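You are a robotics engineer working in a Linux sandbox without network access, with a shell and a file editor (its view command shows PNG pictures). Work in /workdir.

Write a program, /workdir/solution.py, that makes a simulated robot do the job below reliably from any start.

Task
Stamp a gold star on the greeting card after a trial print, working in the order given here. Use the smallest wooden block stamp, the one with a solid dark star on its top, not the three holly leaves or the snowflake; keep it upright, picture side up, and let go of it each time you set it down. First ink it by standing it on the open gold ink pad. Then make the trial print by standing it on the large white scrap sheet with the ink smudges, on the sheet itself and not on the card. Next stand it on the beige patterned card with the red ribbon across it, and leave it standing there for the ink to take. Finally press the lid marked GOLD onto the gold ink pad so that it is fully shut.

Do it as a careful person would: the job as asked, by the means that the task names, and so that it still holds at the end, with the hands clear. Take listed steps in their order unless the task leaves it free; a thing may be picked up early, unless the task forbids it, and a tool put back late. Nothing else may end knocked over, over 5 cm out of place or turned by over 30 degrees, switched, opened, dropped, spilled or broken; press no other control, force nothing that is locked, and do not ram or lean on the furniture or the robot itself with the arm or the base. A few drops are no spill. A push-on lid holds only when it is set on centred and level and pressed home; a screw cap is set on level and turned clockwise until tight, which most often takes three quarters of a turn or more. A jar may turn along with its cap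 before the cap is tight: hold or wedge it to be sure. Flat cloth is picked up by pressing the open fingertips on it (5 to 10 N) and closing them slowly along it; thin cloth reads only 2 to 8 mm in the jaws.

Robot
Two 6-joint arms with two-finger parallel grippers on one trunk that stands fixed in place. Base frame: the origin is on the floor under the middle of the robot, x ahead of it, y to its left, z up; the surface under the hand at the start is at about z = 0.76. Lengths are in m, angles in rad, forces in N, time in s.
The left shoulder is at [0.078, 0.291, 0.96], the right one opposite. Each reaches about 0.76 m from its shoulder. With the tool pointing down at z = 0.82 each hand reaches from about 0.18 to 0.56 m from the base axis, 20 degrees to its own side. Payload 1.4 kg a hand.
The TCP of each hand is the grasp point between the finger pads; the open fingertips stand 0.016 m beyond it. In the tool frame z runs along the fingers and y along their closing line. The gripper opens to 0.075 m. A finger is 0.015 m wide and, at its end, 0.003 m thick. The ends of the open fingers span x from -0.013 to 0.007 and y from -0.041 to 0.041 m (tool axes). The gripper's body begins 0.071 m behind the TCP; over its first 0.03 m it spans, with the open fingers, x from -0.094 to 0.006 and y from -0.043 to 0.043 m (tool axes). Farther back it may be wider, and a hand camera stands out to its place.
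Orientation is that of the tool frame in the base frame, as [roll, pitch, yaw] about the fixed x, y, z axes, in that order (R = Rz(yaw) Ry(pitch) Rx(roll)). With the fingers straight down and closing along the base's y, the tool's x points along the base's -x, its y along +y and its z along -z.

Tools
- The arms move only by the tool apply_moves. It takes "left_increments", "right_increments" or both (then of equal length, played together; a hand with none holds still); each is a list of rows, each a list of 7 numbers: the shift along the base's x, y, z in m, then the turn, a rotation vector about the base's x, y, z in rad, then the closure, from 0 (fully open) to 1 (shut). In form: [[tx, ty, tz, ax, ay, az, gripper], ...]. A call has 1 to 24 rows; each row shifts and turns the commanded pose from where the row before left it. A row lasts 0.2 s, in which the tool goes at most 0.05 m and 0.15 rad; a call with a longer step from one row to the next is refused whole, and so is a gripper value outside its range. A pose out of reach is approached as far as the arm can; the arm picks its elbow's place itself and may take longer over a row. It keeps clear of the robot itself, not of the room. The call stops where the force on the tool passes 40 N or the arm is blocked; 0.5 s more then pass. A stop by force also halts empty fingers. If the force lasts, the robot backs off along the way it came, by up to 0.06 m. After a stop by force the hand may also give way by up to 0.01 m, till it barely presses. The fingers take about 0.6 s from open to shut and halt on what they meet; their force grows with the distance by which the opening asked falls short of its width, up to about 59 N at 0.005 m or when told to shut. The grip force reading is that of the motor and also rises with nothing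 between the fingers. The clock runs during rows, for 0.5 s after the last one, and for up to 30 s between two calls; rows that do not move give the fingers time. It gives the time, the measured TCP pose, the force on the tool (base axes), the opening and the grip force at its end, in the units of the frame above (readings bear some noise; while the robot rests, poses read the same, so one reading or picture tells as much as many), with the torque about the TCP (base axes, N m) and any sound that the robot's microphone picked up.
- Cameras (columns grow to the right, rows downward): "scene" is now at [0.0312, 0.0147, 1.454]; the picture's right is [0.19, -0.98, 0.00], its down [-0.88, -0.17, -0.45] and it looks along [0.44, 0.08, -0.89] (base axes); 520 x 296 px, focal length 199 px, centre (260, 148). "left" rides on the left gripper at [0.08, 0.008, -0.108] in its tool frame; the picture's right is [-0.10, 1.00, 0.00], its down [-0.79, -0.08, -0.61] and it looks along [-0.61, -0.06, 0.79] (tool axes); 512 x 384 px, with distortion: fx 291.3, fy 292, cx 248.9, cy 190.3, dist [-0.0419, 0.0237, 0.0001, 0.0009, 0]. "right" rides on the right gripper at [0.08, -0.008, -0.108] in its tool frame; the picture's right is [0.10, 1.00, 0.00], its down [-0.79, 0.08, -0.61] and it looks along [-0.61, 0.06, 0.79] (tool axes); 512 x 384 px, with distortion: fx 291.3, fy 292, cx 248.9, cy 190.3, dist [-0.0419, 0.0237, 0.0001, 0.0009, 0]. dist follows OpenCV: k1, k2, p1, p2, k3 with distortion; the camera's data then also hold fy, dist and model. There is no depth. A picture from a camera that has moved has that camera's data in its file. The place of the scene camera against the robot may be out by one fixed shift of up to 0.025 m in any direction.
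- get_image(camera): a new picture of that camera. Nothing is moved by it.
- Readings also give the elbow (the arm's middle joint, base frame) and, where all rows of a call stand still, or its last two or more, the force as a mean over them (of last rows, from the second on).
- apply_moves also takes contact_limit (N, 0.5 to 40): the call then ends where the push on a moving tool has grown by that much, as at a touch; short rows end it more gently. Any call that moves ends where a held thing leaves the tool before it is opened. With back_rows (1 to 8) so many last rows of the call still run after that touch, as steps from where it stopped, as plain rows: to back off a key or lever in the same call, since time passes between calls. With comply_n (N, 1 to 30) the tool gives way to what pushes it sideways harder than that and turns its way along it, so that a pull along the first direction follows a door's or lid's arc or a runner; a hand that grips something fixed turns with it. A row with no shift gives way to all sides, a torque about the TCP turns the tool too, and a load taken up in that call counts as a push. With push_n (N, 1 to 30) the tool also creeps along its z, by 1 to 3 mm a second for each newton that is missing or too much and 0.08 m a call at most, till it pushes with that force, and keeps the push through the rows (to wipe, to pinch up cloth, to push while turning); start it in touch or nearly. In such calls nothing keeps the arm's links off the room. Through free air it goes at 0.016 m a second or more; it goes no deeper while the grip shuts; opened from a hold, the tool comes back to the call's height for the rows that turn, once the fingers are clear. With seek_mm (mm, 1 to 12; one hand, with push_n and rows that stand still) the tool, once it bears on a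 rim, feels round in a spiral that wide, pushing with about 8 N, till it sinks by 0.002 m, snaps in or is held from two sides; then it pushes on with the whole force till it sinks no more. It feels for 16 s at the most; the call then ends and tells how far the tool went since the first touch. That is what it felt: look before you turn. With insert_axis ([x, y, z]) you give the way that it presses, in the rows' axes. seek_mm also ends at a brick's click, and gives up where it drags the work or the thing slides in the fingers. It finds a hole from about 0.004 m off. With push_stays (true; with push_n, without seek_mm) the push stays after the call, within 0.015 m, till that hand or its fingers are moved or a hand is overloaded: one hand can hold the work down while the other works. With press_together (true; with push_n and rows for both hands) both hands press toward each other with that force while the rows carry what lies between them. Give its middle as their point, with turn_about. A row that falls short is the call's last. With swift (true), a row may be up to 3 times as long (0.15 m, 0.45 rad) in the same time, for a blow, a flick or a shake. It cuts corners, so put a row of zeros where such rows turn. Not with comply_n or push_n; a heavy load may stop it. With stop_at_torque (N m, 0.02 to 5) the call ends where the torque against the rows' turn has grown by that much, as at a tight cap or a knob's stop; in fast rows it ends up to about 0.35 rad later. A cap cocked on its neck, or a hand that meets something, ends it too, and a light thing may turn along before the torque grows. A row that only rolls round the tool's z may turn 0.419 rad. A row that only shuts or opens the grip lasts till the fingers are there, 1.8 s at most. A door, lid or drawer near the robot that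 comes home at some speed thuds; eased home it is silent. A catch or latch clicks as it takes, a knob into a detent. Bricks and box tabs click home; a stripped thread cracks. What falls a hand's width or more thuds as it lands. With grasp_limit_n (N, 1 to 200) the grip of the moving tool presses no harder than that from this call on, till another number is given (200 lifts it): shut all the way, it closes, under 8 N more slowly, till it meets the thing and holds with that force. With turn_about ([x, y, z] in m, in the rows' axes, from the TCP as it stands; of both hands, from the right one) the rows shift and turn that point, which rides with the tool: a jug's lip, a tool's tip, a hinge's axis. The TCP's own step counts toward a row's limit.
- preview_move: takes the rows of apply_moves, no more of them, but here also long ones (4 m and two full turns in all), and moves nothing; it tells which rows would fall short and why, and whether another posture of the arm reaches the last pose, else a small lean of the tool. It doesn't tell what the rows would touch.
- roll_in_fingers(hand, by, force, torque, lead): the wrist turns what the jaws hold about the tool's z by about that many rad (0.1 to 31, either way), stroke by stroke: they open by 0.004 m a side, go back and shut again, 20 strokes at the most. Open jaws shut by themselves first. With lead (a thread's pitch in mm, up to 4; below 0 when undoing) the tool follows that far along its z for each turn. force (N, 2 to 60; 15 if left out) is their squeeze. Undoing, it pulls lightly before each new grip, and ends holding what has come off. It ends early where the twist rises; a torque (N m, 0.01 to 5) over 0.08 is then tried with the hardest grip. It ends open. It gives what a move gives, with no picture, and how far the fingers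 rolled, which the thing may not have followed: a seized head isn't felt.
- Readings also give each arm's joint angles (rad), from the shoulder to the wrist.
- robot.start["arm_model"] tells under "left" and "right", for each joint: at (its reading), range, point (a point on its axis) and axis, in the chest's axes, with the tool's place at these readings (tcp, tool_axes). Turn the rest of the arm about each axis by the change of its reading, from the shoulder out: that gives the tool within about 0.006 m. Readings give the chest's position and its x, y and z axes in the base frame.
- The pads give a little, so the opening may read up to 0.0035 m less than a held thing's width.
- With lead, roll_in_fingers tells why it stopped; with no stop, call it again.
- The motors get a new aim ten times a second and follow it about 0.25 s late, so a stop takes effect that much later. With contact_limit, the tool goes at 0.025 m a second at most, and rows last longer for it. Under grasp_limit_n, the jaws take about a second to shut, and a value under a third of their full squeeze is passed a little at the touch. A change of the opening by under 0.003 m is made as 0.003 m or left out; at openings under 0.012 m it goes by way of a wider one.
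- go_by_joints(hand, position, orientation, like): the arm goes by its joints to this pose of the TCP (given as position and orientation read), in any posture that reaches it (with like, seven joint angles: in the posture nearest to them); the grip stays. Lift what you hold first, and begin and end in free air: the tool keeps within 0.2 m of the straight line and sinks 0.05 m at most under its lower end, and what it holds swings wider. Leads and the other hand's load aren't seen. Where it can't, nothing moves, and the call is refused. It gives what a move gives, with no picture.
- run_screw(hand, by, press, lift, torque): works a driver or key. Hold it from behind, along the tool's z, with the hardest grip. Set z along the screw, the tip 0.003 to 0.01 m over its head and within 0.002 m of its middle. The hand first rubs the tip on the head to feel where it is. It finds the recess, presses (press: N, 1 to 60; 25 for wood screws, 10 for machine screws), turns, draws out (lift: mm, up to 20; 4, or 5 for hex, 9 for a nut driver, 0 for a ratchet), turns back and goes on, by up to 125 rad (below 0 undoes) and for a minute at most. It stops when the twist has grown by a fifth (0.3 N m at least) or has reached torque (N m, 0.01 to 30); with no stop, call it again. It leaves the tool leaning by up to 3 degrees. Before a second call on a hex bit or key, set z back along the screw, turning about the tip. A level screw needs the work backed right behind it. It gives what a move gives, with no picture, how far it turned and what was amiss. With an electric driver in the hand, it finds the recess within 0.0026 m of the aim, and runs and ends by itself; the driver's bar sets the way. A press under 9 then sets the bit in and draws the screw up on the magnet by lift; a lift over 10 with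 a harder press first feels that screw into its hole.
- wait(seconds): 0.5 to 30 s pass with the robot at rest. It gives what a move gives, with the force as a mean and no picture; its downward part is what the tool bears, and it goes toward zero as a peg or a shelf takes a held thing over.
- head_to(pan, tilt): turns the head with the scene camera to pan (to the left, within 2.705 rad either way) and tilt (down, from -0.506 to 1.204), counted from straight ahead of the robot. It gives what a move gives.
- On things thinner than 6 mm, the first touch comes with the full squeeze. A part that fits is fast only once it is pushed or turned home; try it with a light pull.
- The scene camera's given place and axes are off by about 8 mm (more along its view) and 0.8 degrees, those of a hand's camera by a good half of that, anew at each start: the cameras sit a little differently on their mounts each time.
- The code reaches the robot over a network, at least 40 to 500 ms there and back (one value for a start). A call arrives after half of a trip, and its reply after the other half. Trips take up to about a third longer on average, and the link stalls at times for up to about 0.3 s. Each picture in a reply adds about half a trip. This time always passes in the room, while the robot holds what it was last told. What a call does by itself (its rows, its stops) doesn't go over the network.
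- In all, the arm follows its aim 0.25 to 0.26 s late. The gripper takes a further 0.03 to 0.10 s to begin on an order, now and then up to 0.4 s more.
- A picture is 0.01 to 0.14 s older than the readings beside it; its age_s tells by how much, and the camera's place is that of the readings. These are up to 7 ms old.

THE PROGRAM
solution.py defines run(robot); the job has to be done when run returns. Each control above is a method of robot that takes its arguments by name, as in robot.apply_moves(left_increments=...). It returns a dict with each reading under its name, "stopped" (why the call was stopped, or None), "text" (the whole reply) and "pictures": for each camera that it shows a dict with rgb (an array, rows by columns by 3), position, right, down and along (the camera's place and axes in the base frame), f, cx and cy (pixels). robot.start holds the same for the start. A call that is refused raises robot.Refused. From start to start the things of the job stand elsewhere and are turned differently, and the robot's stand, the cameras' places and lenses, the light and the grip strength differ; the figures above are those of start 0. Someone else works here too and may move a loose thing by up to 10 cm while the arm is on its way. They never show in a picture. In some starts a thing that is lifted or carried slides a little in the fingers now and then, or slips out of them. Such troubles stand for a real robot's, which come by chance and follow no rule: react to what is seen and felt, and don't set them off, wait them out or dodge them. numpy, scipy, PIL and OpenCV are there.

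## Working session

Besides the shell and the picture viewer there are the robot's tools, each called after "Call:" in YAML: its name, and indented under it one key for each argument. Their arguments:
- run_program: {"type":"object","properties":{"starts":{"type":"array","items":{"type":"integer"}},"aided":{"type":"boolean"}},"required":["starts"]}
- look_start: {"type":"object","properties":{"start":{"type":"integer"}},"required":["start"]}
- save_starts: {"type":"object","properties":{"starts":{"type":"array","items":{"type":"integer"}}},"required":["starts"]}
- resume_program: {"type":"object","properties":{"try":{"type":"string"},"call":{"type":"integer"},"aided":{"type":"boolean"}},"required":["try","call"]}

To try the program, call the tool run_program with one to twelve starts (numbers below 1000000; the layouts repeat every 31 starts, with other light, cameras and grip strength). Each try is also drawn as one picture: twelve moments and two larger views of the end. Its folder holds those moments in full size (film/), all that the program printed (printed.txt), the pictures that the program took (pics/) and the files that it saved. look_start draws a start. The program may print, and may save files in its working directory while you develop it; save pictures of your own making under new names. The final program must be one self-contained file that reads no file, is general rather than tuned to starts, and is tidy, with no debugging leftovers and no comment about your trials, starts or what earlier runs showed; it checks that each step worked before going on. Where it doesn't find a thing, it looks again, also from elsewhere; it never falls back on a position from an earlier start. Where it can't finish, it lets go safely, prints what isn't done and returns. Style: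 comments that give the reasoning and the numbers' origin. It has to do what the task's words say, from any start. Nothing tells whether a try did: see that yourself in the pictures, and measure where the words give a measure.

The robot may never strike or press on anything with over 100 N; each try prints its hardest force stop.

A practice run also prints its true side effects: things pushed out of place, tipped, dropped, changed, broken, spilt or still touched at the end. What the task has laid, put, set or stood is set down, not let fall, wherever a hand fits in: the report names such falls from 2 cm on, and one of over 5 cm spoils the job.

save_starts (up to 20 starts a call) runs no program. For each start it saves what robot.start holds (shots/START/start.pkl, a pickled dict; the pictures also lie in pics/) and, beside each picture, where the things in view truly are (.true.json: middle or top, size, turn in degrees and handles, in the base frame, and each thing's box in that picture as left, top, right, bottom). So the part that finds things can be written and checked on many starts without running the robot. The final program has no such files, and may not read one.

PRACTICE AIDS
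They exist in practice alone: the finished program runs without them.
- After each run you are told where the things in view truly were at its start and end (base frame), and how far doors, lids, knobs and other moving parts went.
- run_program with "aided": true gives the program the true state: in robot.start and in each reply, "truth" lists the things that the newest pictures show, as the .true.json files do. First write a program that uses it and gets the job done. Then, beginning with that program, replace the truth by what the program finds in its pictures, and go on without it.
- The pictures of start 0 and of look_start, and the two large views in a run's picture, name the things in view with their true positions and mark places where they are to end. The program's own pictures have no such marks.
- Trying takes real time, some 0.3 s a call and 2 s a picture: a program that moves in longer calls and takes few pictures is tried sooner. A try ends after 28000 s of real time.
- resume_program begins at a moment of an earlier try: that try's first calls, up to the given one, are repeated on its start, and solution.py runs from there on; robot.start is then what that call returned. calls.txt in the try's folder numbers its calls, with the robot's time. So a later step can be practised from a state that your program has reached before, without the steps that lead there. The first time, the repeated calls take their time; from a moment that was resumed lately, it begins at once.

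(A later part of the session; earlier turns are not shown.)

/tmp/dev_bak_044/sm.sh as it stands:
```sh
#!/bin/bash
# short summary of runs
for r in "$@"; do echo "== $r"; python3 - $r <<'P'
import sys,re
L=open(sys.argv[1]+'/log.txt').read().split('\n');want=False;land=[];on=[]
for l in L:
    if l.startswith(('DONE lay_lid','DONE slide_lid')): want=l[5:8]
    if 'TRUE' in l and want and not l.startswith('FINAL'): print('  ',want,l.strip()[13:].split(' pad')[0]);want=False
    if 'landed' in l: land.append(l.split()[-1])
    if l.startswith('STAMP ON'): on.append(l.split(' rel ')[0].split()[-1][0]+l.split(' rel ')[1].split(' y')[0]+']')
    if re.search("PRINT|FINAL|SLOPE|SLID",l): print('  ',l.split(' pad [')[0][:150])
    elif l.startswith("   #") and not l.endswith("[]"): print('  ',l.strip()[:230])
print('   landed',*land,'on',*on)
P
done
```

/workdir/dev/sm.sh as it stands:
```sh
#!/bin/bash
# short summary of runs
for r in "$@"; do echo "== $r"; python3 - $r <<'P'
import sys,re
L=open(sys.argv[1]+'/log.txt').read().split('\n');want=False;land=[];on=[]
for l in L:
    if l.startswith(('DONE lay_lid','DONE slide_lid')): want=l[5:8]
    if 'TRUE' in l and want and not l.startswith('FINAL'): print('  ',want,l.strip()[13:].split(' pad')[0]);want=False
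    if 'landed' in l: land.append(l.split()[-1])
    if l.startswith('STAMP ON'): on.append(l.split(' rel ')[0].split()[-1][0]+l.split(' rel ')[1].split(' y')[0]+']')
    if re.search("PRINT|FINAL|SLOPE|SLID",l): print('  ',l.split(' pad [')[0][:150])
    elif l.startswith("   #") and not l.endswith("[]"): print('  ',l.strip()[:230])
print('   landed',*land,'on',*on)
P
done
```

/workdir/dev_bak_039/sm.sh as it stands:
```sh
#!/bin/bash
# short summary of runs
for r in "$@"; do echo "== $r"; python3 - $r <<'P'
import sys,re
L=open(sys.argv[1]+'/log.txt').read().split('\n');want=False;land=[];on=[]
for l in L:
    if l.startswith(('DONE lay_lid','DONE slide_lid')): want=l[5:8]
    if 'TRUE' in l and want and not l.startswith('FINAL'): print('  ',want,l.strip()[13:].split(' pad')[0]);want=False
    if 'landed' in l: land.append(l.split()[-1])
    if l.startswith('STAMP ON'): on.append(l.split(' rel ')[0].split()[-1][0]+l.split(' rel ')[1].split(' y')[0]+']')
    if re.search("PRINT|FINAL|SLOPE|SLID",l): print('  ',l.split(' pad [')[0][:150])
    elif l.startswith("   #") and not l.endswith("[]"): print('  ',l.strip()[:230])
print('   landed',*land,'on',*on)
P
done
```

Call:
run_program:
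  starts: [159,160,161,162,163,164,165,166,167,168,169,170]
  aided: true

```text
start 159: the program ran to its end; ended at 355 s after 183 calls; force stops 0; side effects: none; picture: runs/046_start159/film.png
truly, at the start (base frame, m): star stamp middle [0.445, -0.174, 0.772], turned 105.0 degrees; gold ink pad middle [0.495, -0.075, 0.768], turned -13.0 degrees; scrap card sheet middle [0.404, 0.146, 0.76], turned 88.0 degrees; acetate card front middle [0.405, 0.182, 0.761], turned 43.0 degrees; brown ink pad lid middle [0.35, -0.415, 0.773], turned 178.0 degrees; embossing machine crank middle [0.525, -0.456, 0.906], turned to 0.0 degrees (shut 0.0, open 360.0); brown ink pad middle [0.35, -0.415, 0.768], turned 178.0 degrees; embossing machine roller middle [0.525, -0.595, 0.824], turned to 0.0 degrees (shut 0.0, open 360.0); embossing machine middle [0.525, -0.595, 0.849], turned 90.0 degrees; red ink pad lid middle [0.335, -0.32, 0.773], turned 92.0 degrees; gold ink pad lid middle [0.37, -0.07, 0.766], turned 90.0 degrees; red ink pad middle [0.335, -0.32, 0.768], turned 92.0 degrees; gold border sticker middle [0.547, 0.184, 0.761], turned 108.0 degrees; navy eraser block middle [0.357, 0.37, 0.77], turned 76.0 degrees; gem sticker sheet middle [0.565, 0.188, 0.76], turned 108.0 degrees; white foam tape roll middle [0.386, 0.381, 0.782], turned 77.0 degrees
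truly, at the end (base frame, m): star stamp middle [0.406, 0.18, 0.773], turned 156.0 degrees; gold ink pad middle [0.494, -0.081, 0.768], turned -14.0 degrees; scrap card sheet middle [0.403, 0.145, 0.76], turned 88.0 degrees; acetate card front middle [0.405, 0.181, 0.761], turned 43.0 degrees; red ink pad lid middle [0.335, -0.32, 0.773], turned 92.0 degrees; red ink pad middle [0.335, -0.32, 0.768], turned 92.0 degrees; brown ink pad lid middle [0.35, -0.415, 0.773], turned 178.0 degrees; brown ink pad middle [0.35, -0.415, 0.768], turned 178.0 degrees; navy eraser block middle [0.357, 0.37, 0.77], turned 76.0 degrees; white foam tape roll middle [0.386, 0.381, 0.782], turned 77.0 degrees; seal press lever middle [0.398, 0.605, 0.83], turned to 24.0 degrees (shut 24.0, open 0.0); embossing machine crank middle [0.525, -0.456, 0.906], turned to 0.0 degrees (shut 0.0, open 360.0); clear plastic tray middle [0.429, 0.388, 0.775], turned 76.0 degrees; black foam stamping mat middle [0.444, 0.385, 0.77], turned 77.0 degrees; seal press middle [0.402, 0.605, 0.777], turned 90.0 degrees; grey sanding block middle [0.469, 0.37, 0.78], turned 78.0 degrees
truly, parts that move: embossing machine crank turns from 0 (shut) to 360 (open) degrees: 0 at the start, 0 to 0 on the way, 0 at the end; embossing machine roller turns from 0 (shut) to 360 (open) degrees: 0 at the start, 0 to 0 on the way, 0 at the end; seal press lever turns from 24 (shut) to 0 (open) degrees: 24 at the start, 24 to 24 on the way, 24 at the end; stamping platform lid turns from 0 (shut) to 115 (open) degrees: -0.2 at the start, -0.2 to -0.2 on the way, -0.2 at the end
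Done: the stamp stands on the card and the ink pad is shut.

start 160: the program ran to its end; ended at 288 s after 177 calls; force stops 0; side effects: none; picture: runs/046_start160/film.png
truly, at the start (base frame, m): star stamp middle [0.338, -0.103, 0.772], turned -77.0 degrees; gold ink pad middle [0.441, -0.052, 0.768], turned -113.0 degrees; scrap card sheet middle [0.354, 0.196, 0.76], turned 88.0 degrees; acetate card front middle [0.355, 0.232, 0.761], turned 43.0 degrees; gold ink pad lid middle [0.32, -0.02, 0.766], turned 90.0 degrees; grey sanding block middle [0.419, 0.42, 0.78], turned 78.0 degrees; pearl sticker sheet middle [0.5, 0.308, 0.76], turned 80.0 degrees; gold border sticker middle [0.497, 0.234, 0.761], turned 108.0 degrees; white foam tape roll middle [0.336, 0.431, 0.782], turned 77.0 degrees; gem sticker sheet middle [0.515, 0.238, 0.76], turned 108.0 degrees; black foam stamping mat middle [0.394, 0.435, 0.77], turned 77.0 degrees; clear plastic tray middle [0.379, 0.438, 0.775], turned 76.0 degrees; red ink pad lid middle [0.285, -0.27, 0.773], turned 92.0 degrees; navy eraser block middle [0.307, 0.42, 0.77], turned 76.0 degrees; red ink pad middle [0.285, -0.27, 0.768], turned 92.0 degrees; stamping platform lid middle [0.521, -0.24, 0.78], turned to -0.2 degrees (shut 0.0, open 115.0)
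truly, at the end (base frame, m): star stamp middle [0.353, 0.232, 0.773], turned -12.0 degrees; gold ink pad middle [0.435, -0.053, 0.768], turned -114.0 degrees; scrap card sheet middle [0.353, 0.195, 0.76], turned 88.0 degrees; acetate card front middle [0.355, 0.231, 0.761], turned 43.0 degrees; red ink pad lid middle [0.285, -0.27, 0.773], turned 92.0 degrees; red ink pad middle [0.285, -0.27, 0.768], turned 92.0 degrees; brown ink pad lid middle [0.3, -0.365, 0.773], turned 178.0 degrees; brown ink pad middle [0.3, -0.365, 0.768], turned 178.0 degrees; navy eraser block middle [0.307, 0.42, 0.77], turned 76.0 degrees; embossing machine crank middle [0.475, -0.406, 0.906], turned to 0.0 degrees (shut 0.0, open 360.0); white foam tape roll middle [0.336, 0.431, 0.782], turned 77.0 degrees; clear plastic tray middle [0.379, 0.438, 0.775], turned 76.0 degrees; seal press lever middle [0.348, 0.655, 0.83], turned to 24.0 degrees (shut 24.0, open 0.0); black foam stamping mat middle [0.394, 0.435, 0.77], turned 77.0 degrees; grey sanding block middle [0.419, 0.42, 0.78], turned 78.0 degrees; seal press middle [0.352, 0.655, 0.777], turned 90.0 degrees
truly, parts that move: stamping platform lid turns from 0 (shut) to 115 (open) degrees: -0.2 at the start, -0.2 to -0.2 on the way, -0.2 at the end; embossing machine crank turns from 0 (shut) to 360 (open) degrees: 0 at the start, 0 to 0 on the way, 0 at the end; seal press lever turns from 24 (shut) to 0 (open) degrees: 24 at the start, 24 to 24 on the way, 24 at the end
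Done: the stamp stands on the card and the ink pad is shut.

start 161: the program ran to its end; ended at 343 s after 193 calls; force stops 0; side effects: none; picture: runs/046_start161/film.png
truly, at the start (base frame, m): star stamp middle [0.512, -0.169, 0.772], turned -38.0 degrees; gold ink pad middle [0.543, -0.084, 0.768], turned -9.0 degrees; scrap card sheet middle [0.454, 0.146, 0.76], turned 88.0 degrees; acetate card front middle [0.455, 0.181, 0.761], turned 43.0 degrees; brown ink pad lid middle [0.4, -0.415, 0.773], turned 178.0 degrees; navy eraser block middle [0.407, 0.37, 0.77], turned 76.0 degrees; brown ink pad middle [0.4, -0.415, 0.768], turned 178.0 degrees; white foam tape roll middle [0.436, 0.381, 0.782], turned 77.0 degrees; red ink pad lid middle [0.385, -0.32, 0.773], turned 92.0 degrees; red ink pad middle [0.385, -0.32, 0.768], turned 92.0 degrees; clear plastic tray middle [0.48, 0.387, 0.775], turned 76.0 degrees; grey sanding block middle [0.519, 0.37, 0.78], turned 78.0 degrees; black foam stamping mat middle [0.495, 0.385, 0.77], turned 77.0 degrees; gold border sticker middle [0.597, 0.184, 0.761], turned 108.0 degrees; gold ink pad lid middle [0.42, -0.07, 0.766], turned 90.0 degrees; pearl sticker sheet middle [0.601, 0.257, 0.76], turned 80.0 degrees
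truly, at the end (base frame, m): star stamp middle [0.457, 0.181, 0.773], turned -18.0 degrees; gold ink pad middle [0.548, -0.085, 0.768], turned -10.0 degrees; scrap card sheet middle [0.455, 0.147, 0.76], turned 88.0 degrees; acetate card front middle [0.456, 0.182, 0.761], turned 43.0 degrees; red ink pad lid middle [0.385, -0.32, 0.773], turned 92.0 degrees; red ink pad middle [0.385, -0.32, 0.768], turned 92.0 degrees; brown ink pad lid middle [0.4, -0.415, 0.773], turned 178.0 degrees; brown ink pad middle [0.4, -0.415, 0.768], turned 178.0 degrees; navy eraser block middle [0.407, 0.37, 0.77], turned 76.0 degrees; white foam tape roll middle [0.436, 0.381, 0.782], turned 77.0 degrees; seal press lever middle [0.448, 0.605, 0.83], turned to 24.0 degrees (shut 24.0, open 0.0); embossing machine crank middle [0.575, -0.456, 0.906], turned to 0.0 degrees (shut 0.0, open 360.0); seal press middle [0.452, 0.605, 0.777], turned 90.0 degrees; clear plastic tray middle [0.48, 0.387, 0.775], turned 76.0 degrees; black foam stamping mat middle [0.495, 0.385, 0.77], turned 77.0 degrees; grey sanding block middle [0.519, 0.37, 0.78], turned 78.0 degrees
truly, parts that move: embossing machine crank turns from 0 (shut) to 360 (open) degrees: 0 at the start, 0 to 0 on the way, 0 at the end; seal press lever turns from 24 (shut) to 0 (open) degrees: 24 at the start, 24 to 24 on the way, 24 at the end; stamping platform lid turns from 0 (shut) to 115 (open) degrees: -0.2 at the start, -0.2 to -0.2 on the way, -0.2 at the end; tag punch lever turns from 24 (shut) to 0 (open) degrees: 24 at the start, 24 to 24 on the way, 24 at the end
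Beginning again: the star stamp is no longer where it was.
Done: the stamp stands on the card and the ink pad is shut.

start 162: the program ran to its end; ended at 284 s after 167 calls; force stops 0; side effects: none; picture: runs/046_start162/film.png
truly, at the start (base frame, m): star stamp middle [0.498, -0.097, 0.772], turned -178.0 degrees; gold ink pad middle [0.48, -0.02, 0.768], turned 90.0 degrees; scrap card sheet middle [0.404, 0.196, 0.76], turned 88.0 degrees; acetate card front middle [0.405, 0.232, 0.761], turned 43.0 degrees; embossing machine crank middle [0.525, -0.406, 0.906], turned to 0.0 degrees (shut 0.0, open 360.0); brown ink pad lid middle [0.35, -0.365, 0.773], turned 178.0 degrees; brown ink pad middle [0.35, -0.365, 0.768], turned 178.0 degrees; embossing machine roller middle [0.525, -0.545, 0.824], turned to 0.0 degrees (shut 0.0, open 360.0); embossing machine middle [0.525, -0.545, 0.849], turned 90.0 degrees; red ink pad lid middle [0.335, -0.27, 0.773], turned 92.0 degrees; red ink pad middle [0.335, -0.27, 0.768], turned 92.0 degrees; gold ink pad lid middle [0.37, -0.02, 0.766], turned 90.0 degrees; gold border sticker middle [0.547, 0.234, 0.761], turned 108.0 degrees; gem sticker sheet middle [0.565, 0.238, 0.76], turned 108.0 degrees; navy eraser block middle [0.357, 0.42, 0.77], turned 76.0 degrees; white foam tape roll middle [0.386, 0.431, 0.782], turned 77.0 degrees
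truly, at the end (base frame, m): star stamp middle [0.405, 0.232, 0.773], turned 168.0 degrees; gold ink pad middle [0.479, -0.016, 0.768], turned 91.0 degrees; scrap card sheet middle [0.404, 0.197, 0.76], turned 88.0 degrees; acetate card front middle [0.405, 0.232, 0.761], turned 43.0 degrees; red ink pad lid middle [0.335, -0.27, 0.773], turned 92.0 degrees; red ink pad middle [0.335, -0.27, 0.768], turned 92.0 degrees; brown ink pad lid middle [0.35, -0.365, 0.773], turned 178.0 degrees; brown ink pad middle [0.35, -0.365, 0.768], turned 178.0 degrees; white foam tape roll middle [0.386, 0.431, 0.782], turned 77.0 degrees; embossing machine crank middle [0.525, -0.406, 0.906], turned to 0.0 degrees (shut 0.0, open 360.0); seal press lever middle [0.398, 0.655, 0.83], turned to 24.0 degrees (shut 24.0, open 0.0); clear plastic tray middle [0.429, 0.438, 0.775], turned 76.0 degrees; black foam stamping mat middle [0.444, 0.435, 0.77], turned 77.0 degrees; grey sanding block middle [0.469, 0.42, 0.78], turned 78.0 degrees; seal press middle [0.402, 0.655, 0.777], turned 90.0 degrees; stamping platform lid middle [0.571, -0.24, 0.78], turned to -0.2 degrees (shut 0.0, open 115.0)
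truly, parts that move: embossing machine crank turns from 0 (shut) to 360 (open) degrees: 0 at the start, 0 to 0 on the way, 0 at the end; embossing machine roller turns from 0 (shut) to 360 (open) degrees: 0 at the start, 0 to 0 on the way, 0 at the end; stamping platform lid turns from 0 (shut) to 115 (open) degrees: -0.2 at the start, -0.2 to -0.2 on the way, -0.2 at the end; seal press lever turns from 24 (shut) to 0 (open) degrees: 24 at the start, 24 to 24 on the way, 24 at the end
Done: the stamp stands on the card and the ink pad is shut.

start 163: the program ran to its end; ended at 302 s after 180 calls; force stops 0; side effects: none; picture: runs/046_start163/film.png
truly, at the start (base frame, m): star stamp middle [0.603, -0.165, 0.772], turned -88.0 degrees; gold ink pad middle [0.52, -0.062, 0.768], turned 93.0 degrees; scrap card sheet middle [0.454, 0.146, 0.76], turned 88.0 degrees; acetate card front middle [0.455, 0.181, 0.761], turned 43.0 degrees; brown ink pad lid middle [0.4, -0.415, 0.773], turned 178.0 degrees; brown ink pad middle [0.4, -0.415, 0.768], turned 178.0 degrees; embossing machine crank middle [0.575, -0.456, 0.906], turned to 0.0 degrees (shut 0.0, open 360.0); red ink pad lid middle [0.385, -0.32, 0.773], turned 92.0 degrees; red ink pad middle [0.385, -0.32, 0.768], turned 92.0 degrees; embossing machine roller middle [0.575, -0.595, 0.824], turned to 0.0 degrees (shut 0.0, open 360.0); embossing machine middle [0.575, -0.595, 0.849], turned 90.0 degrees; gold ink pad lid middle [0.42, -0.07, 0.766], turned 90.0 degrees; navy eraser block middle [0.407, 0.37, 0.77], turned 76.0 degrees; white foam tape roll middle [0.436, 0.381, 0.782], turned 77.0 degrees; gold border sticker middle [0.597, 0.184, 0.761], turned 108.0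 degrees; clear plastic tray middle [0.48, 0.387, 0.775], turned 76.0 degrees
truly, at the end (base frame, m): star stamp middle [0.459, 0.183, 0.773], turned -19.0 degrees; gold ink pad middle [0.521, -0.062, 0.768], turned 93.0 degrees; scrap card sheet middle [0.456, 0.149, 0.76], turned 88.0 degrees; acetate card front middle [0.457, 0.184, 0.761], turned 43.0 degrees; red ink pad lid middle [0.385, -0.32, 0.773], turned 92.0 degrees; red ink pad middle [0.385, -0.32, 0.768], turned 92.0 degrees; brown ink pad lid middle [0.4, -0.415, 0.773], turned 178.0 degrees; brown ink pad middle [0.4, -0.415, 0.768], turned 178.0 degrees; navy eraser block middle [0.407, 0.37, 0.77], turned 76.0 degrees; white foam tape roll middle [0.436, 0.381, 0.782], turned 77.0 degrees; seal press lever middle [0.448, 0.605, 0.83], turned to 24.0 degrees (shut 24.0, open 0.0); embossing machine crank middle [0.575, -0.456, 0.906], turned to 0.0 degrees (shut 0.0, open 360.0); clear plastic tray middle [0.48, 0.387, 0.775], turned 76.0 degrees; seal press middle [0.452, 0.605, 0.777], turned 90.0 degrees; black foam stamping mat middle [0.495, 0.385, 0.77], turned 77.0 degrees; grey sanding block middle [0.519, 0.37, 0.78], turned 78.0 degrees
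truly, parts that move: embossing machine crank turns from 0 (shut) to 360 (open) degrees: 0 at the start, 0 to 0 on the way, 0 at the end; embossing machine roller turns from 0 (shut) to 360 (open) degrees: 0 at the start, 0 to 0 on the way, 0 at the end; seal press lever turns from 24 (shut) to 0 (open) degrees: 24 at the start, 24 to 24 on the way, 24 at the end; stamping platform lid turns from 0 (shut) to 115 (open) degrees: -0.2 at the start, -0.2 to -0.2 on the way, -0.2 at the end; tag punch lever turns from 24 (shut) to 0 (open) degrees: 24 at the start, 24 to 24 on the way, 24 at the end
Done: the stamp stands on the card and the ink pad is shut.

start 164: the program ran to its end; ended at 272 s after 164 calls; force stops 0; side effects: none; picture: runs/046_start164/film.png
truly, at the start (base frame, m): star stamp middle [0.434, -0.221, 0.772], turned 25.0 degrees; gold ink pad middle [0.43, -0.12, 0.768], turned 90.0 degrees; scrap card sheet middle [0.354, 0.096, 0.76], turned 88.0 degrees; acetate card front middle [0.355, 0.131, 0.761], turned 43.0 degrees; gold ink pad lid middle [0.32, -0.12, 0.766], turned 90.0 degrees; red ink pad lid middle [0.285, -0.37, 0.773], turned 92.0 degrees; gold border sticker middle [0.497, 0.134, 0.761], turned 108.0 degrees; red ink pad middle [0.285, -0.37, 0.768], turned 92.0 degrees; gem sticker sheet middle [0.515, 0.138, 0.76], turned 108.0 degrees; snowflake stamp middle [0.565, -0.2, 0.772], turned 102.0 degrees; stamping platform lid middle [0.52, -0.34, 0.78], turned to -0.2 degrees (shut 0.0, open 115.0); square stamp block middle [0.56, -0.115, 0.766], turned 81.0 degrees; pearl sticker sheet middle [0.501, 0.207, 0.76], turned 80.0 degrees; greeting cling stamp middle [0.525, -0.34, 0.775],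 turned 90.0 degrees; stamping platform middle [0.52, -0.34, 0.772], turned 90.0 degrees; holly stamp middle [0.54, -0.02, 0.772], turned 90.0 degrees
truly, at the end (base frame, m): star stamp middle [0.354, 0.134, 0.773], turned 62.0 degrees; gold ink pad middle [0.425, -0.127, 0.768], turned 89.0 degrees; scrap card sheet middle [0.355, 0.097, 0.76], turned 88.0 degrees; acetate card front middle [0.355, 0.132, 0.761], turned 43.0 degrees; red ink pad lid middle [0.285, -0.37, 0.773], turned 92.0 degrees; red ink pad middle [0.285, -0.37, 0.768], turned 92.0 degrees; seal press lever middle [0.348, 0.555, 0.83], turned to 24.0 degrees (shut 24.0, open 0.0); brown ink pad lid middle [0.3, -0.465, 0.773], turned 178.0 degrees; brown ink pad middle [0.3, -0.465, 0.768], turned 178.0 degrees; white foam tape roll middle [0.336, 0.331, 0.782], turned 77.0 degrees; navy eraser block middle [0.307, 0.32, 0.77], turned 76.0 degrees; seal press middle [0.352, 0.555, 0.777], turned 90.0 degrees; tag punch lever middle [0.352, 0.675, 0.835], turned to 24.0 degrees (shut 24.0, open 0.0); embossing machine crank middle [0.475, -0.506, 0.906], turned to 0.0 degrees (shut 0.0, open 360.0); clear plastic tray middle [0.38, 0.337, 0.775], turned 76.0 degrees; gold ink pad lid middle [0.425, -0.127, 0.773], turned 90.0 degrees
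truly, parts that move: stamping platform lid turns from 0 (shut) to 115 (open) degrees: -0.2 at the start, -0.2 to -0.2 on the way, -0.2 at the end; embossing machine crank turns from 0 (shut) to 360 (open) degrees: 0 at the start, 0 to 0 on the way, 0 at the end; seal press lever turns from 24 (shut) to 0 (open) degrees: 24 at the start, 24 to 24 on the way, 24 at the end; tag punch lever turns from 24 (shut) to 0 (open) degrees: 24 at the start, 24 to 24 on the way, 24 at the end
Done: the stamp stands on the card and the ink pad is shut.

start 165: the program ran to its end; ended at 315 s after 187 calls; force stops 0; side effects: none; picture: runs/046_start165/film.png
truly, at the start (base frame, m): star stamp middle [0.462, -0.169, 0.772], turned 138.0 degrees; gold ink pad middle [0.484, -0.055, 0.768], turned 73.0 degrees; scrap card sheet middle [0.404, 0.146, 0.76], turned 88.0 degrees; acetate card front middle [0.405, 0.181, 0.761], turned 43.0 degrees; gold ink pad lid middle [0.37, -0.07, 0.766], turned 90.0 degrees; red ink pad lid middle [0.335, -0.32, 0.773], turned 92.0 degrees; red ink pad middle [0.335, -0.32, 0.768], turned 92.0 degrees; navy eraser block middle [0.357, 0.37, 0.77], turned 76.0 degrees; gold border sticker middle [0.547, 0.184, 0.761], turned 108.0 degrees; white foam tape roll middle [0.386, 0.381, 0.782], turned 77.0 degrees; gem sticker sheet middle [0.565, 0.188, 0.76], turned 108.0 degrees; grey sanding block middle [0.469, 0.37, 0.78], turned 78.0 degrees; pearl sticker sheet middle [0.551, 0.257, 0.76], turned 80.0 degrees; clear plastic tray middle [0.43, 0.387, 0.775], turned 76.0 degrees; black foam stamping mat middle [0.445, 0.385, 0.77], turned 77.0 degrees; stamping platform lid middle [0.57, -0.29, 0.78],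 turned to -0.2 degrees (shut 0.0, open 115.0)
truly, at the end (base frame, m): star stamp middle [0.408, 0.18, 0.773], turned 158.0 degrees; gold ink pad middle [0.478, -0.056, 0.768], turned 73.0 degrees; scrap card sheet middle [0.403, 0.145, 0.76], turned 88.0 degrees; acetate card front middle [0.405, 0.181, 0.761], turned 43.0 degrees; red ink pad lid middle [0.335, -0.32, 0.773], turned 92.0 degrees; red ink pad middle [0.335, -0.32, 0.768], turned 92.0 degrees; brown ink pad lid middle [0.35, -0.415, 0.773], turned 178.0 degrees; brown ink pad middle [0.35, -0.415, 0.768], turned 178.0 degrees; white foam tape roll middle [0.386, 0.381, 0.782], turned 77.0 degrees; seal press lever middle [0.398, 0.605, 0.83], turned to 24.0 degrees (shut 24.0, open 0.0); embossing machine crank middle [0.525, -0.456, 0.906], turned to 0.0 degrees (shut 0.0, open 360.0); clear plastic tray middle [0.43, 0.387, 0.775], turned 76.0 degrees; black foam stamping mat middle [0.445, 0.385, 0.77], turned 77.0 degrees; seal press middle [0.402, 0.605, 0.777], turned 90.0 degrees; grey sanding block middle [0.469, 0.37, 0.78], turned 78.0 degrees; stamping platform lid middle [0.57, -0.29, 0.78], turned to -0.2 degrees (shut 0.0, open 115.0)
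truly, parts that move: stamping platform lid turns from 0 (shut) to 115 (open) degrees: -0.2 at the start, -0.2 to -0.2 on the way, -0.2 at the end; embossing machine crank turns from 0 (shut) to 360 (open) degrees: 0 at the start, 0 to 0 on the way, 0 at the end; seal press lever turns from 24 (shut) to 0 (open) degrees: 24 at the start, 24 to 24 on the way, 24 at the end; tag punch lever turns from 24 (shut) to 0 (open) degrees: 24 at the start, 24 to 24 on the way, 24 at the end
Done: the stamp stands on the card and the ink pad is shut.

start 166: the program ran to its end; ended at 305 s after 180 calls; force stops 0; side effects: none; picture: runs/046_start166/film.png
truly, at the start (base frame, m): star stamp middle [0.403, -0.185, 0.772], turned -14.0 degrees; gold ink pad middle [0.526, -0.076, 0.768], turned -89.0 degrees; scrap card sheet middle [0.404, 0.146, 0.76], turned 88.0 degrees; acetate card front middle [0.405, 0.182, 0.761], turned 43.0 degrees; brown ink pad lid middle [0.35, -0.415, 0.773], turned 178.0 degrees; brown ink pad middle [0.35, -0.415, 0.768], turned 178.0 degrees; red ink pad lid middle [0.335, -0.32, 0.773], turned 92.0 degrees; embossing machine crank middle [0.525, -0.456, 0.906], turned to 0.0 degrees (shut 0.0, open 360.0); red ink pad middle [0.335, -0.32, 0.768], turned 92.0 degrees; gold ink pad lid middle [0.37, -0.07, 0.766], turned 90.0 degrees; embossing machine roller middle [0.525, -0.595, 0.824], turned to 0.0 degrees (shut 0.0, open 360.0); embossing machine middle [0.525, -0.595, 0.849], turned 90.0 degrees; navy eraser block middle [0.357, 0.37, 0.77], turned 76.0 degrees; white foam tape roll middle [0.386, 0.381, 0.782], turned 77.0 degrees; gold border sticker middle [0.547, 0.184, 0.761], turned 108.0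 degrees; gem sticker sheet middle [0.565, 0.188, 0.76], turned 108.0 degrees
truly, at the end (base frame, m): star stamp middle [0.406, 0.183, 0.773], turned 71.0 degrees; gold ink pad middle [0.526, -0.076, 0.768], turned -90.0 degrees; scrap card sheet middle [0.405, 0.147, 0.76], turned 88.0 degrees; acetate card front middle [0.405, 0.182, 0.761], turned 43.0 degrees; red ink pad lid middle [0.335, -0.32, 0.773], turned 92.0 degrees; red ink pad middle [0.335, -0.32, 0.768], turned 92.0 degrees; brown ink pad lid middle [0.35, -0.415, 0.773], turned 178.0 degrees; brown ink pad middle [0.35, -0.415, 0.768], turned 178.0 degrees; navy eraser block middle [0.357, 0.37, 0.77], turned 76.0 degrees; white foam tape roll middle [0.386, 0.381, 0.782], turned 77.0 degrees; seal press lever middle [0.398, 0.605, 0.83], turned to 24.0 degrees (shut 24.0, open 0.0); embossing machine crank middle [0.525, -0.456, 0.906], turned to 0.0 degrees (shut 0.0, open 360.0); clear plastic tray middle [0.429, 0.388, 0.775], turned 76.0 degrees; seal press middle [0.402, 0.605, 0.777], turned 90.0 degrees; black foam stamping mat middle [0.444, 0.385, 0.77], turned 77.0 degrees; grey sanding block middle [0.469, 0.37, 0.78], turned 78.0 degrees
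truly, parts that move: embossing machine crank turns from 0 (shut) to 360 (open) degrees: 0 at the start, 0 to 0 on the way, 0 at the end; embossing machine roller turns from 0 (shut) to 360 (open) degrees: 0 at the start, 0 to 0 on the way, 0 at the end; stamping platform lid turns from 0 (shut) to 115 (open) degrees: -0.2 at the start, -0.2 to -0.2 on the way, -0.2 at the end; seal press lever turns from 24 (shut) to 0 (open) degrees: 24 at the start, 24 to 24 on the way, 24 at the end
Done: the stamp stands on the card and the ink pad is shut.

start 167: the program ran to its end; ended at 308 s after 172 calls; force stops 0; side effects: none; picture: runs/046_start167/film.png
truly, at the start (base frame, m): star stamp middle [0.39, -0.199, 0.772], turned 179.0 degrees; gold ink pad middle [0.511, -0.184, 0.768], turned -105.0 degrees; scrap card sheet middle [0.404, 0.096, 0.76], turned 88.0 degrees; acetate card front middle [0.405, 0.131, 0.761], turned 43.0 degrees; gold ink pad lid middle [0.37, -0.12, 0.766], turned 90.0 degrees; red ink pad lid middle [0.335, -0.37, 0.773], turned 92.0 degrees; red ink pad middle [0.335, -0.37, 0.768], turned 92.0 degrees; snowflake stamp middle [0.615, -0.2, 0.772], turned 102.0 degrees; square stamp block middle [0.61, -0.115, 0.766], turned 81.0 degrees; stamping platform lid middle [0.57, -0.34, 0.78], turned to -0.2 degrees (shut 0.0, open 115.0); greeting cling stamp middle [0.575, -0.34, 0.775], turned 90.0 degrees; stamping platform middle [0.57, -0.34, 0.772], turned 90.0 degrees; holly stamp middle [0.59, -0.02, 0.772], turned 90.0 degrees; brown ink pad lid middle [0.35, -0.465, 0.773], turned 178.0 degrees; navy eraser block middle [0.357, 0.32, 0.77], turned 76.0 degrees; brown ink pad middle [0.35, -0.465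, 0.768], turned 178.0 degrees
truly, at the end (base frame, m): star stamp middle [0.405, 0.133, 0.773], turned 153.0 degrees; gold ink pad middle [0.507, -0.187, 0.768], turned -105.0 degrees; scrap card sheet middle [0.405, 0.098, 0.76], turned 88.0 degrees; acetate card front middle [0.406, 0.132, 0.761], turned 43.0 degrees; red ink pad lid middle [0.335, -0.37, 0.773], turned 92.0 degrees; red ink pad middle [0.335, -0.37, 0.768], turned 92.0 degrees; seal press lever middle [0.398, 0.555, 0.83], turned to 24.0 degrees (shut 24.0, open 0.0); brown ink pad lid middle [0.35, -0.465, 0.773], turned 178.0 degrees; brown ink pad middle [0.35, -0.465, 0.768], turned 178.0 degrees; navy eraser block middle [0.357, 0.32, 0.77], turned 76.0 degrees; white foam tape roll middle [0.386, 0.331, 0.782], turned 77.0 degrees; seal press middle [0.402, 0.555, 0.777], turned 90.0 degrees; tag punch lever middle [0.402, 0.675, 0.835], turned to 24.0 degrees (shut 24.0, open 0.0); embossing machine crank middle [0.525, -0.506, 0.906], turned to 0.0 degrees (shut 0.0, open 360.0); gold ink pad lid middle [0.507, -0.187, 0.773], turned 75.0 degrees; clear plastic tray middle [0.43, 0.337, 0.775], turned 76.0 degrees
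truly, parts that move: stamping platform lid turns from 0 (shut) to 115 (open) degrees: -0.2 at the start, -0.2 to -0.2 on the way, -0.2 at the end; embossing machine crank turns from 0 (shut) to 360 (open) degrees: 0 at the start, 0 to 0 on the way, 0 at the end; seal press lever turns from 24 (shut) to 0 (open) degrees: 24 at the start, 24 to 24 on the way, 24 at the end; tag punch lever turns from 24 (shut) to 0 (open) degrees: 24 at the start, 24 to 24 on the way, 24 at the end
Done: the stamp stands on the card and the ink pad is shut.

start 168: the program ran to its end; ended at 295 s after 154 calls; force stops 0; side effects: none; picture: runs/046_start168/film.png
truly, at the start (base frame, m): star stamp middle [0.472, -0.213, 0.772], turned 59.0 degrees; gold ink pad middle [0.468, -0.102, 0.768], turned 103.0 degrees; scrap card sheet middle [0.404, 0.096, 0.76], turned 88.0 degrees; acetate card front middle [0.405, 0.131, 0.761], turned 43.0 degrees; brown ink pad lid middle [0.35, -0.465, 0.773], turned 178.0 degrees; brown ink pad middle [0.35, -0.465, 0.768], turned 178.0 degrees; red ink pad lid middle [0.335, -0.37, 0.773], turned 92.0 degrees; red ink pad middle [0.335, -0.37, 0.768], turned 92.0 degrees; embossing machine crank middle [0.525, -0.506, 0.906], turned to 0.0 degrees (shut 0.0, open 360.0); gold ink pad lid middle [0.37, -0.12, 0.766], turned 90.0 degrees; navy eraser block middle [0.357, 0.32, 0.77], turned 76.0 degrees; embossing machine roller middle [0.525, -0.645, 0.824], turned to 0.0 degrees (shut 0.0, open 360.0); white foam tape roll middle [0.386, 0.331, 0.782], turned 77.0 degrees; embossing machine middle [0.525, -0.645, 0.849], turned 90.0 degrees; gold border sticker middle [0.547, 0.134, 0.761], turned 108.0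 degrees; clear plastic tray middle [0.43, 0.337, 0.775], turned 76.0 degrees
truly, at the end (base frame, m): star stamp middle [0.407, 0.132, 0.773], turned 153.0 degrees; gold ink pad middle [0.465, -0.104, 0.768], turned 103.0 degrees; scrap card sheet middle [0.405, 0.097, 0.76], turned 88.0 degrees; acetate card front middle [0.406, 0.132, 0.761], turned 43.0 degrees; red ink pad lid middle [0.335, -0.37, 0.773], turned 92.0 degrees; red ink pad middle [0.335, -0.37, 0.768], turned 92.0 degrees; seal press lever middle [0.398, 0.555, 0.83], turned to 24.0 degrees (shut 24.0, open 0.0); brown ink pad lid middle [0.35, -0.465, 0.773], turned 178.0 degrees; brown ink pad middle [0.35, -0.465, 0.768], turned 178.0 degrees; navy eraser block middle [0.357, 0.32, 0.77], turned 76.0 degrees; white foam tape roll middle [0.386, 0.331, 0.782], turned 77.0 degrees; seal press middle [0.402, 0.555, 0.777], turned 90.0 degrees; tag punch lever middle [0.402, 0.675, 0.835], turned to 24.0 degrees (shut 24.0, open 0.0); embossing machine crank middle [0.525, -0.506, 0.906], turned to 0.0 degrees (shut 0.0, open 360.0); clear plastic tray middle [0.43, 0.337, 0.775], turned 76.0 degrees; gold ink pad lid middle [0.465, -0.104, 0.773], turned 103.0 degrees
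truly, parts that move: embossing machine crank turns from 0 (shut) to 360 (open) degrees: 0 at the start, 0 to 0 on the way, 0 at the end; embossing machine roller turns from 0 (shut) to 360 (open) degrees: 0 at the start, 0 to 0 on the way, 0 at the end; stamping platform lid turns from 0 (shut) to 115 (open) degrees: -0.2 at the start, -0.2 to -0.2 on the way, -0.2 at the end; seal press lever turns from 24 (shut) to 0 (open) degrees: 24 at the start, 24 to 24 on the way, 24 at the end; tag punch lever turns from 24 (shut) to 0 (open) degrees: 24 at the start, 24 to 24 on the way, 24 at the end
Done: the stamp stands on the card and the ink pad is shut.

start 169: the program ran to its end; ended at 314 s after 177 calls; force stops 0; side effects: none; picture: runs/046_start169/film.png
truly, at the start (base frame, m): star stamp middle [0.445, -0.156, 0.772], turned -109.0 degrees; gold ink pad middle [0.493, -0.053, 0.768], turned -14.0 degrees; scrap card sheet middle [0.404, 0.146, 0.76], turned 88.0 degrees; acetate card front middle [0.405, 0.181, 0.761], turned 43.0 degrees; gold ink pad lid middle [0.37, -0.07, 0.766], turned 90.0 degrees; red ink pad lid middle [0.335, -0.32, 0.773], turned 92.0 degrees; red ink pad middle [0.335, -0.32, 0.768], turned 92.0 degrees; snowflake stamp middle [0.615, -0.15, 0.772], turned 102.0 degrees; stamping platform lid middle [0.57, -0.29, 0.78], turned to -0.2 degrees (shut 0.0, open 115.0); greeting cling stamp middle [0.575, -0.29, 0.775], turned 90.0 degrees; stamping platform middle [0.57, -0.29, 0.772], turned 90.0 degrees; navy eraser block middle [0.357, 0.37, 0.77], turned 76.0 degrees; square stamp block middle [0.61, -0.065, 0.766], turned 81.0 degrees; white foam tape roll middle [0.386, 0.381, 0.782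], turned 77.0 degrees; brown ink pad lid middle [0.35, -0.415, 0.773], turned 178.0 degrees; holly stamp middle [0.59, 0.03, 0.772], turned 90.0 degrees
truly, at the end (base frame, m): star stamp middle [0.407, 0.183, 0.773], turned -24.0 degrees; gold ink pad middle [0.491, -0.059, 0.768], turned -16.0 degrees; scrap card sheet middle [0.405, 0.148, 0.76], turned 88.0 degrees; acetate card front middle [0.406, 0.183, 0.761], turned 43.0 degrees; red ink pad lid middle [0.335, -0.32, 0.773], turned 92.0 degrees; red ink pad middle [0.335, -0.32, 0.768], turned 92.0 degrees; brown ink pad lid middle [0.35, -0.415, 0.773], turned 178.0 degrees; brown ink pad middle [0.35, -0.415, 0.768], turned 178.0 degrees; white foam tape roll middle [0.386, 0.381, 0.782], turned 77.0 degrees; seal press lever middle [0.398, 0.605, 0.83], turned to 24.0 degrees (shut 24.0, open 0.0); embossing machine crank middle [0.525, -0.456, 0.906], turned to 0.0 degrees (shut 0.0, open 360.0); clear plastic tray middle [0.43, 0.387, 0.775], turned 76.0 degrees; seal press middle [0.402, 0.605, 0.777], turned 90.0 degrees; black foam stamping mat middle [0.445, 0.385, 0.77], turned 77.0 degrees; grey sanding block middle [0.469, 0.37, 0.78], turned 78.0 degrees; stamping platform lid middle [0.57, -0.29, 0.78], turned to -0.2 degrees (shut 0.0, open 115.0)
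truly, parts that move: stamping platform lid turns from 0 (shut) to 115 (open) degrees: -0.2 at the start, -0.2 to -0.2 on the way, -0.2 at the end; embossing machine crank turns from 0 (shut) to 360 (open) degrees: 0 at the start, 0 to 0 on the way, 0 at the end; seal press lever turns from 24 (shut) to 0 (open) degrees: 24 at the start, 24 to 24 on the way, 24 at the end; tag punch lever turns from 24 (shut) to 0 (open) degrees: 24 at the start, 24 to 24 on the way, 24 at the end
Done: the stamp stands on the card and the ink pad is shut.

start 170: the program ran to its end; ended at 433 s after 252 calls; force stops 0; side effects: none; picture: runs/046_start170/film.png
truly, at the start (base frame, m): star stamp middle [0.577, -0.158, 0.772], turned -114.0 degrees; gold ink pad middle [0.557, -0.079, 0.768], turned -2.0 degrees; scrap card sheet middle [0.454, 0.146, 0.76], turned 88.0 degrees; acetate card front middle [0.455, 0.182, 0.761], turned 43.0 degrees; brown ink pad lid middle [0.4, -0.415, 0.773], turned 178.0 degrees; brown ink pad middle [0.4, -0.415, 0.768], turned 178.0 degrees; red ink pad lid middle [0.385, -0.32, 0.773], turned 92.0 degrees; red ink pad middle [0.385, -0.32, 0.768], turned 92.0 degrees; gold ink pad lid middle [0.42, -0.07, 0.766], turned 90.0 degrees; embossing machine crank middle [0.575, -0.456, 0.906], turned to 0.0 degrees (shut 0.0, open 360.0); navy eraser block middle [0.407, 0.37, 0.77], turned 76.0 degrees; white foam tape roll middle [0.436, 0.382, 0.782], turned 77.0 degrees; gold border sticker middle [0.597, 0.184, 0.761], turned 108.0 degrees; clear plastic tray middle [0.479, 0.388, 0.775], turned 76.0 degrees; grey sanding block middle [0.519, 0.37, 0.78], turned 78.0 degrees; black foam stamping mat middle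 [0.494, 0.385, 0.77], turned 77.0 degrees
truly, at the end (base frame, m): star stamp middle [0.454, 0.182, 0.773], turned -18.0 degrees; gold ink pad middle [0.558, -0.083, 0.768], turned -4.0 degrees; scrap card sheet middle [0.455, 0.147, 0.76], turned 88.0 degrees; acetate card front middle [0.455, 0.182, 0.761], turned 43.0 degrees; red ink pad lid middle [0.385, -0.32, 0.773], turned 92.0 degrees; red ink pad middle [0.385, -0.32, 0.768], turned 92.0 degrees; brown ink pad lid middle [0.4, -0.415, 0.773], turned 178.0 degrees; brown ink pad middle [0.4, -0.415, 0.768], turned 178.0 degrees; navy eraser block middle [0.407, 0.37, 0.77], turned 76.0 degrees; white foam tape roll middle [0.436, 0.382, 0.782], turned 77.0 degrees; seal press lever middle [0.448, 0.605, 0.83], turned to 24.0 degrees (shut 24.0, open 0.0); clear plastic tray middle [0.479, 0.388, 0.775], turned 76.0 degrees; embossing machine crank middle [0.575, -0.456, 0.906], turned to 0.0 degrees (shut 0.0, open 360.0); seal press middle [0.452, 0.605, 0.777], turned 90.0 degrees; black foam stamping mat middle [0.494, 0.385, 0.77], turned 77.0 degrees; grey sanding block middle [0.519, 0.37, 0.78], turned 78.0 degrees
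truly, parts that move: embossing machine crank turns from 0 (shut) to 360 (open) degrees: 0 at the start, 0 to 0 on the way, 0 at the end; seal press lever turns from 24 (shut) to 0 (open) degrees: 24 at the start, 24 to 24 on the way, 24 at the end; stamping platform lid turns from 0 (shut) to 115 (open) degrees: -0.2 at the start, -0.2 to -0.2 on the way, -0.2 at the end; tag punch lever turns from 24 (shut) to 0 (open) degrees: 24 at the start, 24 to 24 on the way, 24 at the end
Beginning again: the GOLD lid didn't snap home.
Done: the stamp stands on the card and the ink pad is shut.
```

```bash
cd /workdir; dev/sm.sh runs/046_* | grep -v "SLOPE\|SLID\|PRINT Done" | cut -c1-150
```

```text
== runs/046_start159
   lay [0. 0.] dyaw 0 tilt 0 z [0.769, 0.781]
   sli [0. 0.] dyaw 0 tilt 0 z [0.769, 0.781]
   #172 t=333.9 {} [498.1 -66.3 797.5] [2.2, 2.9, 12.2] 0.0 ['heard: snap']
   FINAL TRUE lid-pad [0. 0.] dyaw 1 tilt 0 z [0.767, 0.779]
   landed 15.3 3.4 2.5 on T[0.1 -1.0 15.5] T[-0.6 0.1 0.1] T[0.3 -1.1 1.4] T[1.7 -1.6 1.0]
== runs/046_start160
   lay [ 2.2 -0.2] dyaw 0 tilt 2 z [0.768, 0.783]
   sli [-0.9 -0.4] dyaw 0 tilt 0 z [0.769, 0.781]
   #166 t=270.3 {} [440.5 -49.4 793.1] [3.5, 1.2, 12.8] 0.0 ['heard: snap']
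   FINAL TRUE lid-pad [0. 0.] dyaw 0 tilt 0 z [0.767, 0.779]
   landed 17.7 2.9 1.4 on T[-1.1 1.0 15.6] T[0.0 0.1 0.1] T[0.3 2.5 1.1] T[1.3 2.5 1.0]
== runs/046_start161
   PRINT Beginning again: the star stamp is no longer where it was.
   lay [-1.1  0.9] dyaw 1 tilt 0 z [0.769, 0.781]
   sli [ 0.1 -1. ] dyaw 1 tilt 0 z [0.769, 0.781]
   #182 t=325.9 {} [546.7 -85.7 790.8] [-3.3, 0.2, 10.7] 0.0 ['heard: snap']
   FINAL TRUE lid-pad [0. 0.] dyaw 1 tilt 0 z [0.767, 0.779]
   landed 18.0 1.7 2.5 on T[-3.4 -3.7 15.5] T[0.2 0.9 0.0] T[0.6 -1.4 1.2] T[2.2 -1.8 1.0]
== runs/046_start162
   lay [0. 0.] dyaw 0 tilt 0 z [0.769, 0.781]
   sli [0. 0.] dyaw 0 tilt 0 z [0.769, 0.781]
   #155 t=265.6 {} [481.1 -16.9 794.8] [2.2, -0.1, 11.5] 0.0 ['heard: snap']
   FINAL TRUE lid-pad [0. 0.] dyaw -1 tilt 0 z [0.767, 0.779]
   landed 12.8 3.9 1.8 on T[-6.4 3.9 15.8] T[1.2 1.4 0.5] T[0.4 -0.2 1.0] T[1.3 -0.4 1.1]
== runs/046_start163
   lay [0. 0.] dyaw 0 tilt 0 z [0.769, 0.781]
   sli [0. 0.] dyaw 0 tilt 0 z [0.769, 0.781]
   #169 t=285.3 {} [521.2 -64.7 792.6] [2.4, 0.3, 14.6] 0.0 ['heard: snap']
   FINAL TRUE lid-pad [0. 0.] dyaw 0 tilt 0 z [0.767, 0.779]
   landed 15.6 6.8 3.1 on T[0.3 0.8 15.9] T[2.6 3.6 0.6] T[1.1 -1.1 1.3] T[2.5 -1.4 1.1]
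== runs/046_start164
   lay [1.9 1.1] dyaw 0 tilt 2 z [0.768, 0.783]
   sli [0. 0.] dyaw 1 tilt 0 z [0.769, 0.781]
   #153 t=254.8 {} [ 432.6 -122.   793.8] [1.2, 0.3, 15.1] 0.0 ['heard: snap']
   FINAL TRUE lid-pad [0. 0.] dyaw 1 tilt 0 z [0.767, 0.779]
   landed 14.9 3.9 0.8 on T[-0.4 0.4 15.5] T[-0.8 -2.3 0.1] T[0.7 2.7 1.2] T[1.4 2.4 1.0]
== runs/046_start165
   lay [ 2.5 -1.4] dyaw 0 tilt 2 z [0.768, 0.783]
   sli [0. 0.] dyaw -1 tilt 0 z [0.769, 0.781]
   #176 t=297.6 {} [483.2 -58.4 794.3] [-0.9, -0.1, 13.6] 0.0 ['heard: snap']
   FINAL TRUE lid-pad [0. 0.] dyaw -1 tilt 0 z [0.767, 0.779]
   landed 18.9 4.2 3.2 on T[2.6 -0.5 16.0] T[0.6 0.7 0.3] T[2.0 -2.3 1.5] T[2.8 -3.0 1.5]
== runs/046_start166
   lay [3.  0.1] dyaw 0 tilt 3 z [0.767, 0.783]
   sli [0. 0.] dyaw 0 tilt 0 z [0.769, 0.781]
   #169 t=287.5 {} [528.7 -78.1 793.8] [2.5, 1.2, 11.0] 0.0 ['heard: snap']
   FINAL TRUE lid-pad [0. 0.] dyaw 0 tilt 0 z [0.767, 0.779]
   landed 16.4 3.5 1.7 on T[1.3 -1.7 15.7] T[1.8 2.0 0.6] T[0.8 0.1 1.1] T[2.0 -0.1 1.0]
== runs/046_start167
   lay [ 3.4 -1.3] dyaw 0 tilt 2 z [0.768, 0.783]
   sli [0. 0.] dyaw 0 tilt 0 z [0.769, 0.781]
   #161 t=288.9 {} [ 517.2 -183.1  794.9] [-6.0, -0.8, 11.4] 0.0 ['heard: snap']
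   FINAL TRUE lid-pad [0. 0.] dyaw 0 tilt 0 z [0.767, 0.779]
   landed 18.7 4.1 2.6 on T[1.4 -0.9 15.9] T[1.1 0.1 0.1] T[0.1 1.0 1.2] T[0.1 0.9 1.2]
== runs/046_start168
   lay [0. 0.] dyaw 0 tilt 0 z [0.769, 0.781]
   sli [0. 0.] dyaw 0 tilt 0 z [0.769, 0.781]
   #143 t=275.9 {} [473.2 -98.2 794.7] [0.7, 0.1, 11.0] 0.0 ['heard: snap']
   FINAL TRUE lid-pad [0. 0.] dyaw 0 tilt 0 z [0.767, 0.779]
   landed 15.4 3.9 2.2 on T[-1.2 3.3 15.7] T[-0.7 -0.1 0.2] T[1.2 -0.7 1.2] T[2.3 -1.1 1.0]
== runs/046_start169
   lay [ 2.5 -2.6] dyaw 0 tilt 4 z [0.767, 0.787]
   sli [0. 0.] dyaw 1 tilt 0 z [0.769, 0.781]
   #166 t=296.7 {} [489.2 -52.2 794.6] [-1.6, 0.3, 11.9] 0.0 ['heard: snap']
   FINAL TRUE lid-pad [0. 0.] dyaw 1 tilt 0 z [0.767, 0.779]
   landed 17.0 4.0 1.5 on T[-2.1 -1.5 15.6] T[1.1 1.2 0.3] T[1.2 -0.5 1.0] T[2.6 -0.6 1.0]
== runs/046_start170
   lay [0. 0.] dyaw -1 tilt 0 z [0.769, 0.781]
   sli [4.9 1.5] dyaw 0 tilt 4 z [0.767, 0.787]
   FINAL TRUE lid-pad [ 4.1 -3. ] dyaw 0 tilt 3 z [0.767, 0.783]
   PRINT Beginning again: the GOLD lid didn't snap home.
   sli [-1.  -0.1] dyaw 0 tilt 0 z [0.769, 0.781]
   #241 t=413.5 {} [551.4 -68.2 799.1] [-3.5, -0.4, 14.9] 0.0 ['heard: snap']
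   FINAL TRUE lid-pad [0. 0.] dyaw 0 tilt 0 z [0.767, 0.779]
   landed 16.9 2.9 1.5 on T[2.3 1.4 14.9] T[1.5 2.7 0.4] T[-0.7 1.4 1.0] T[1.4 1.4 0.2]
```

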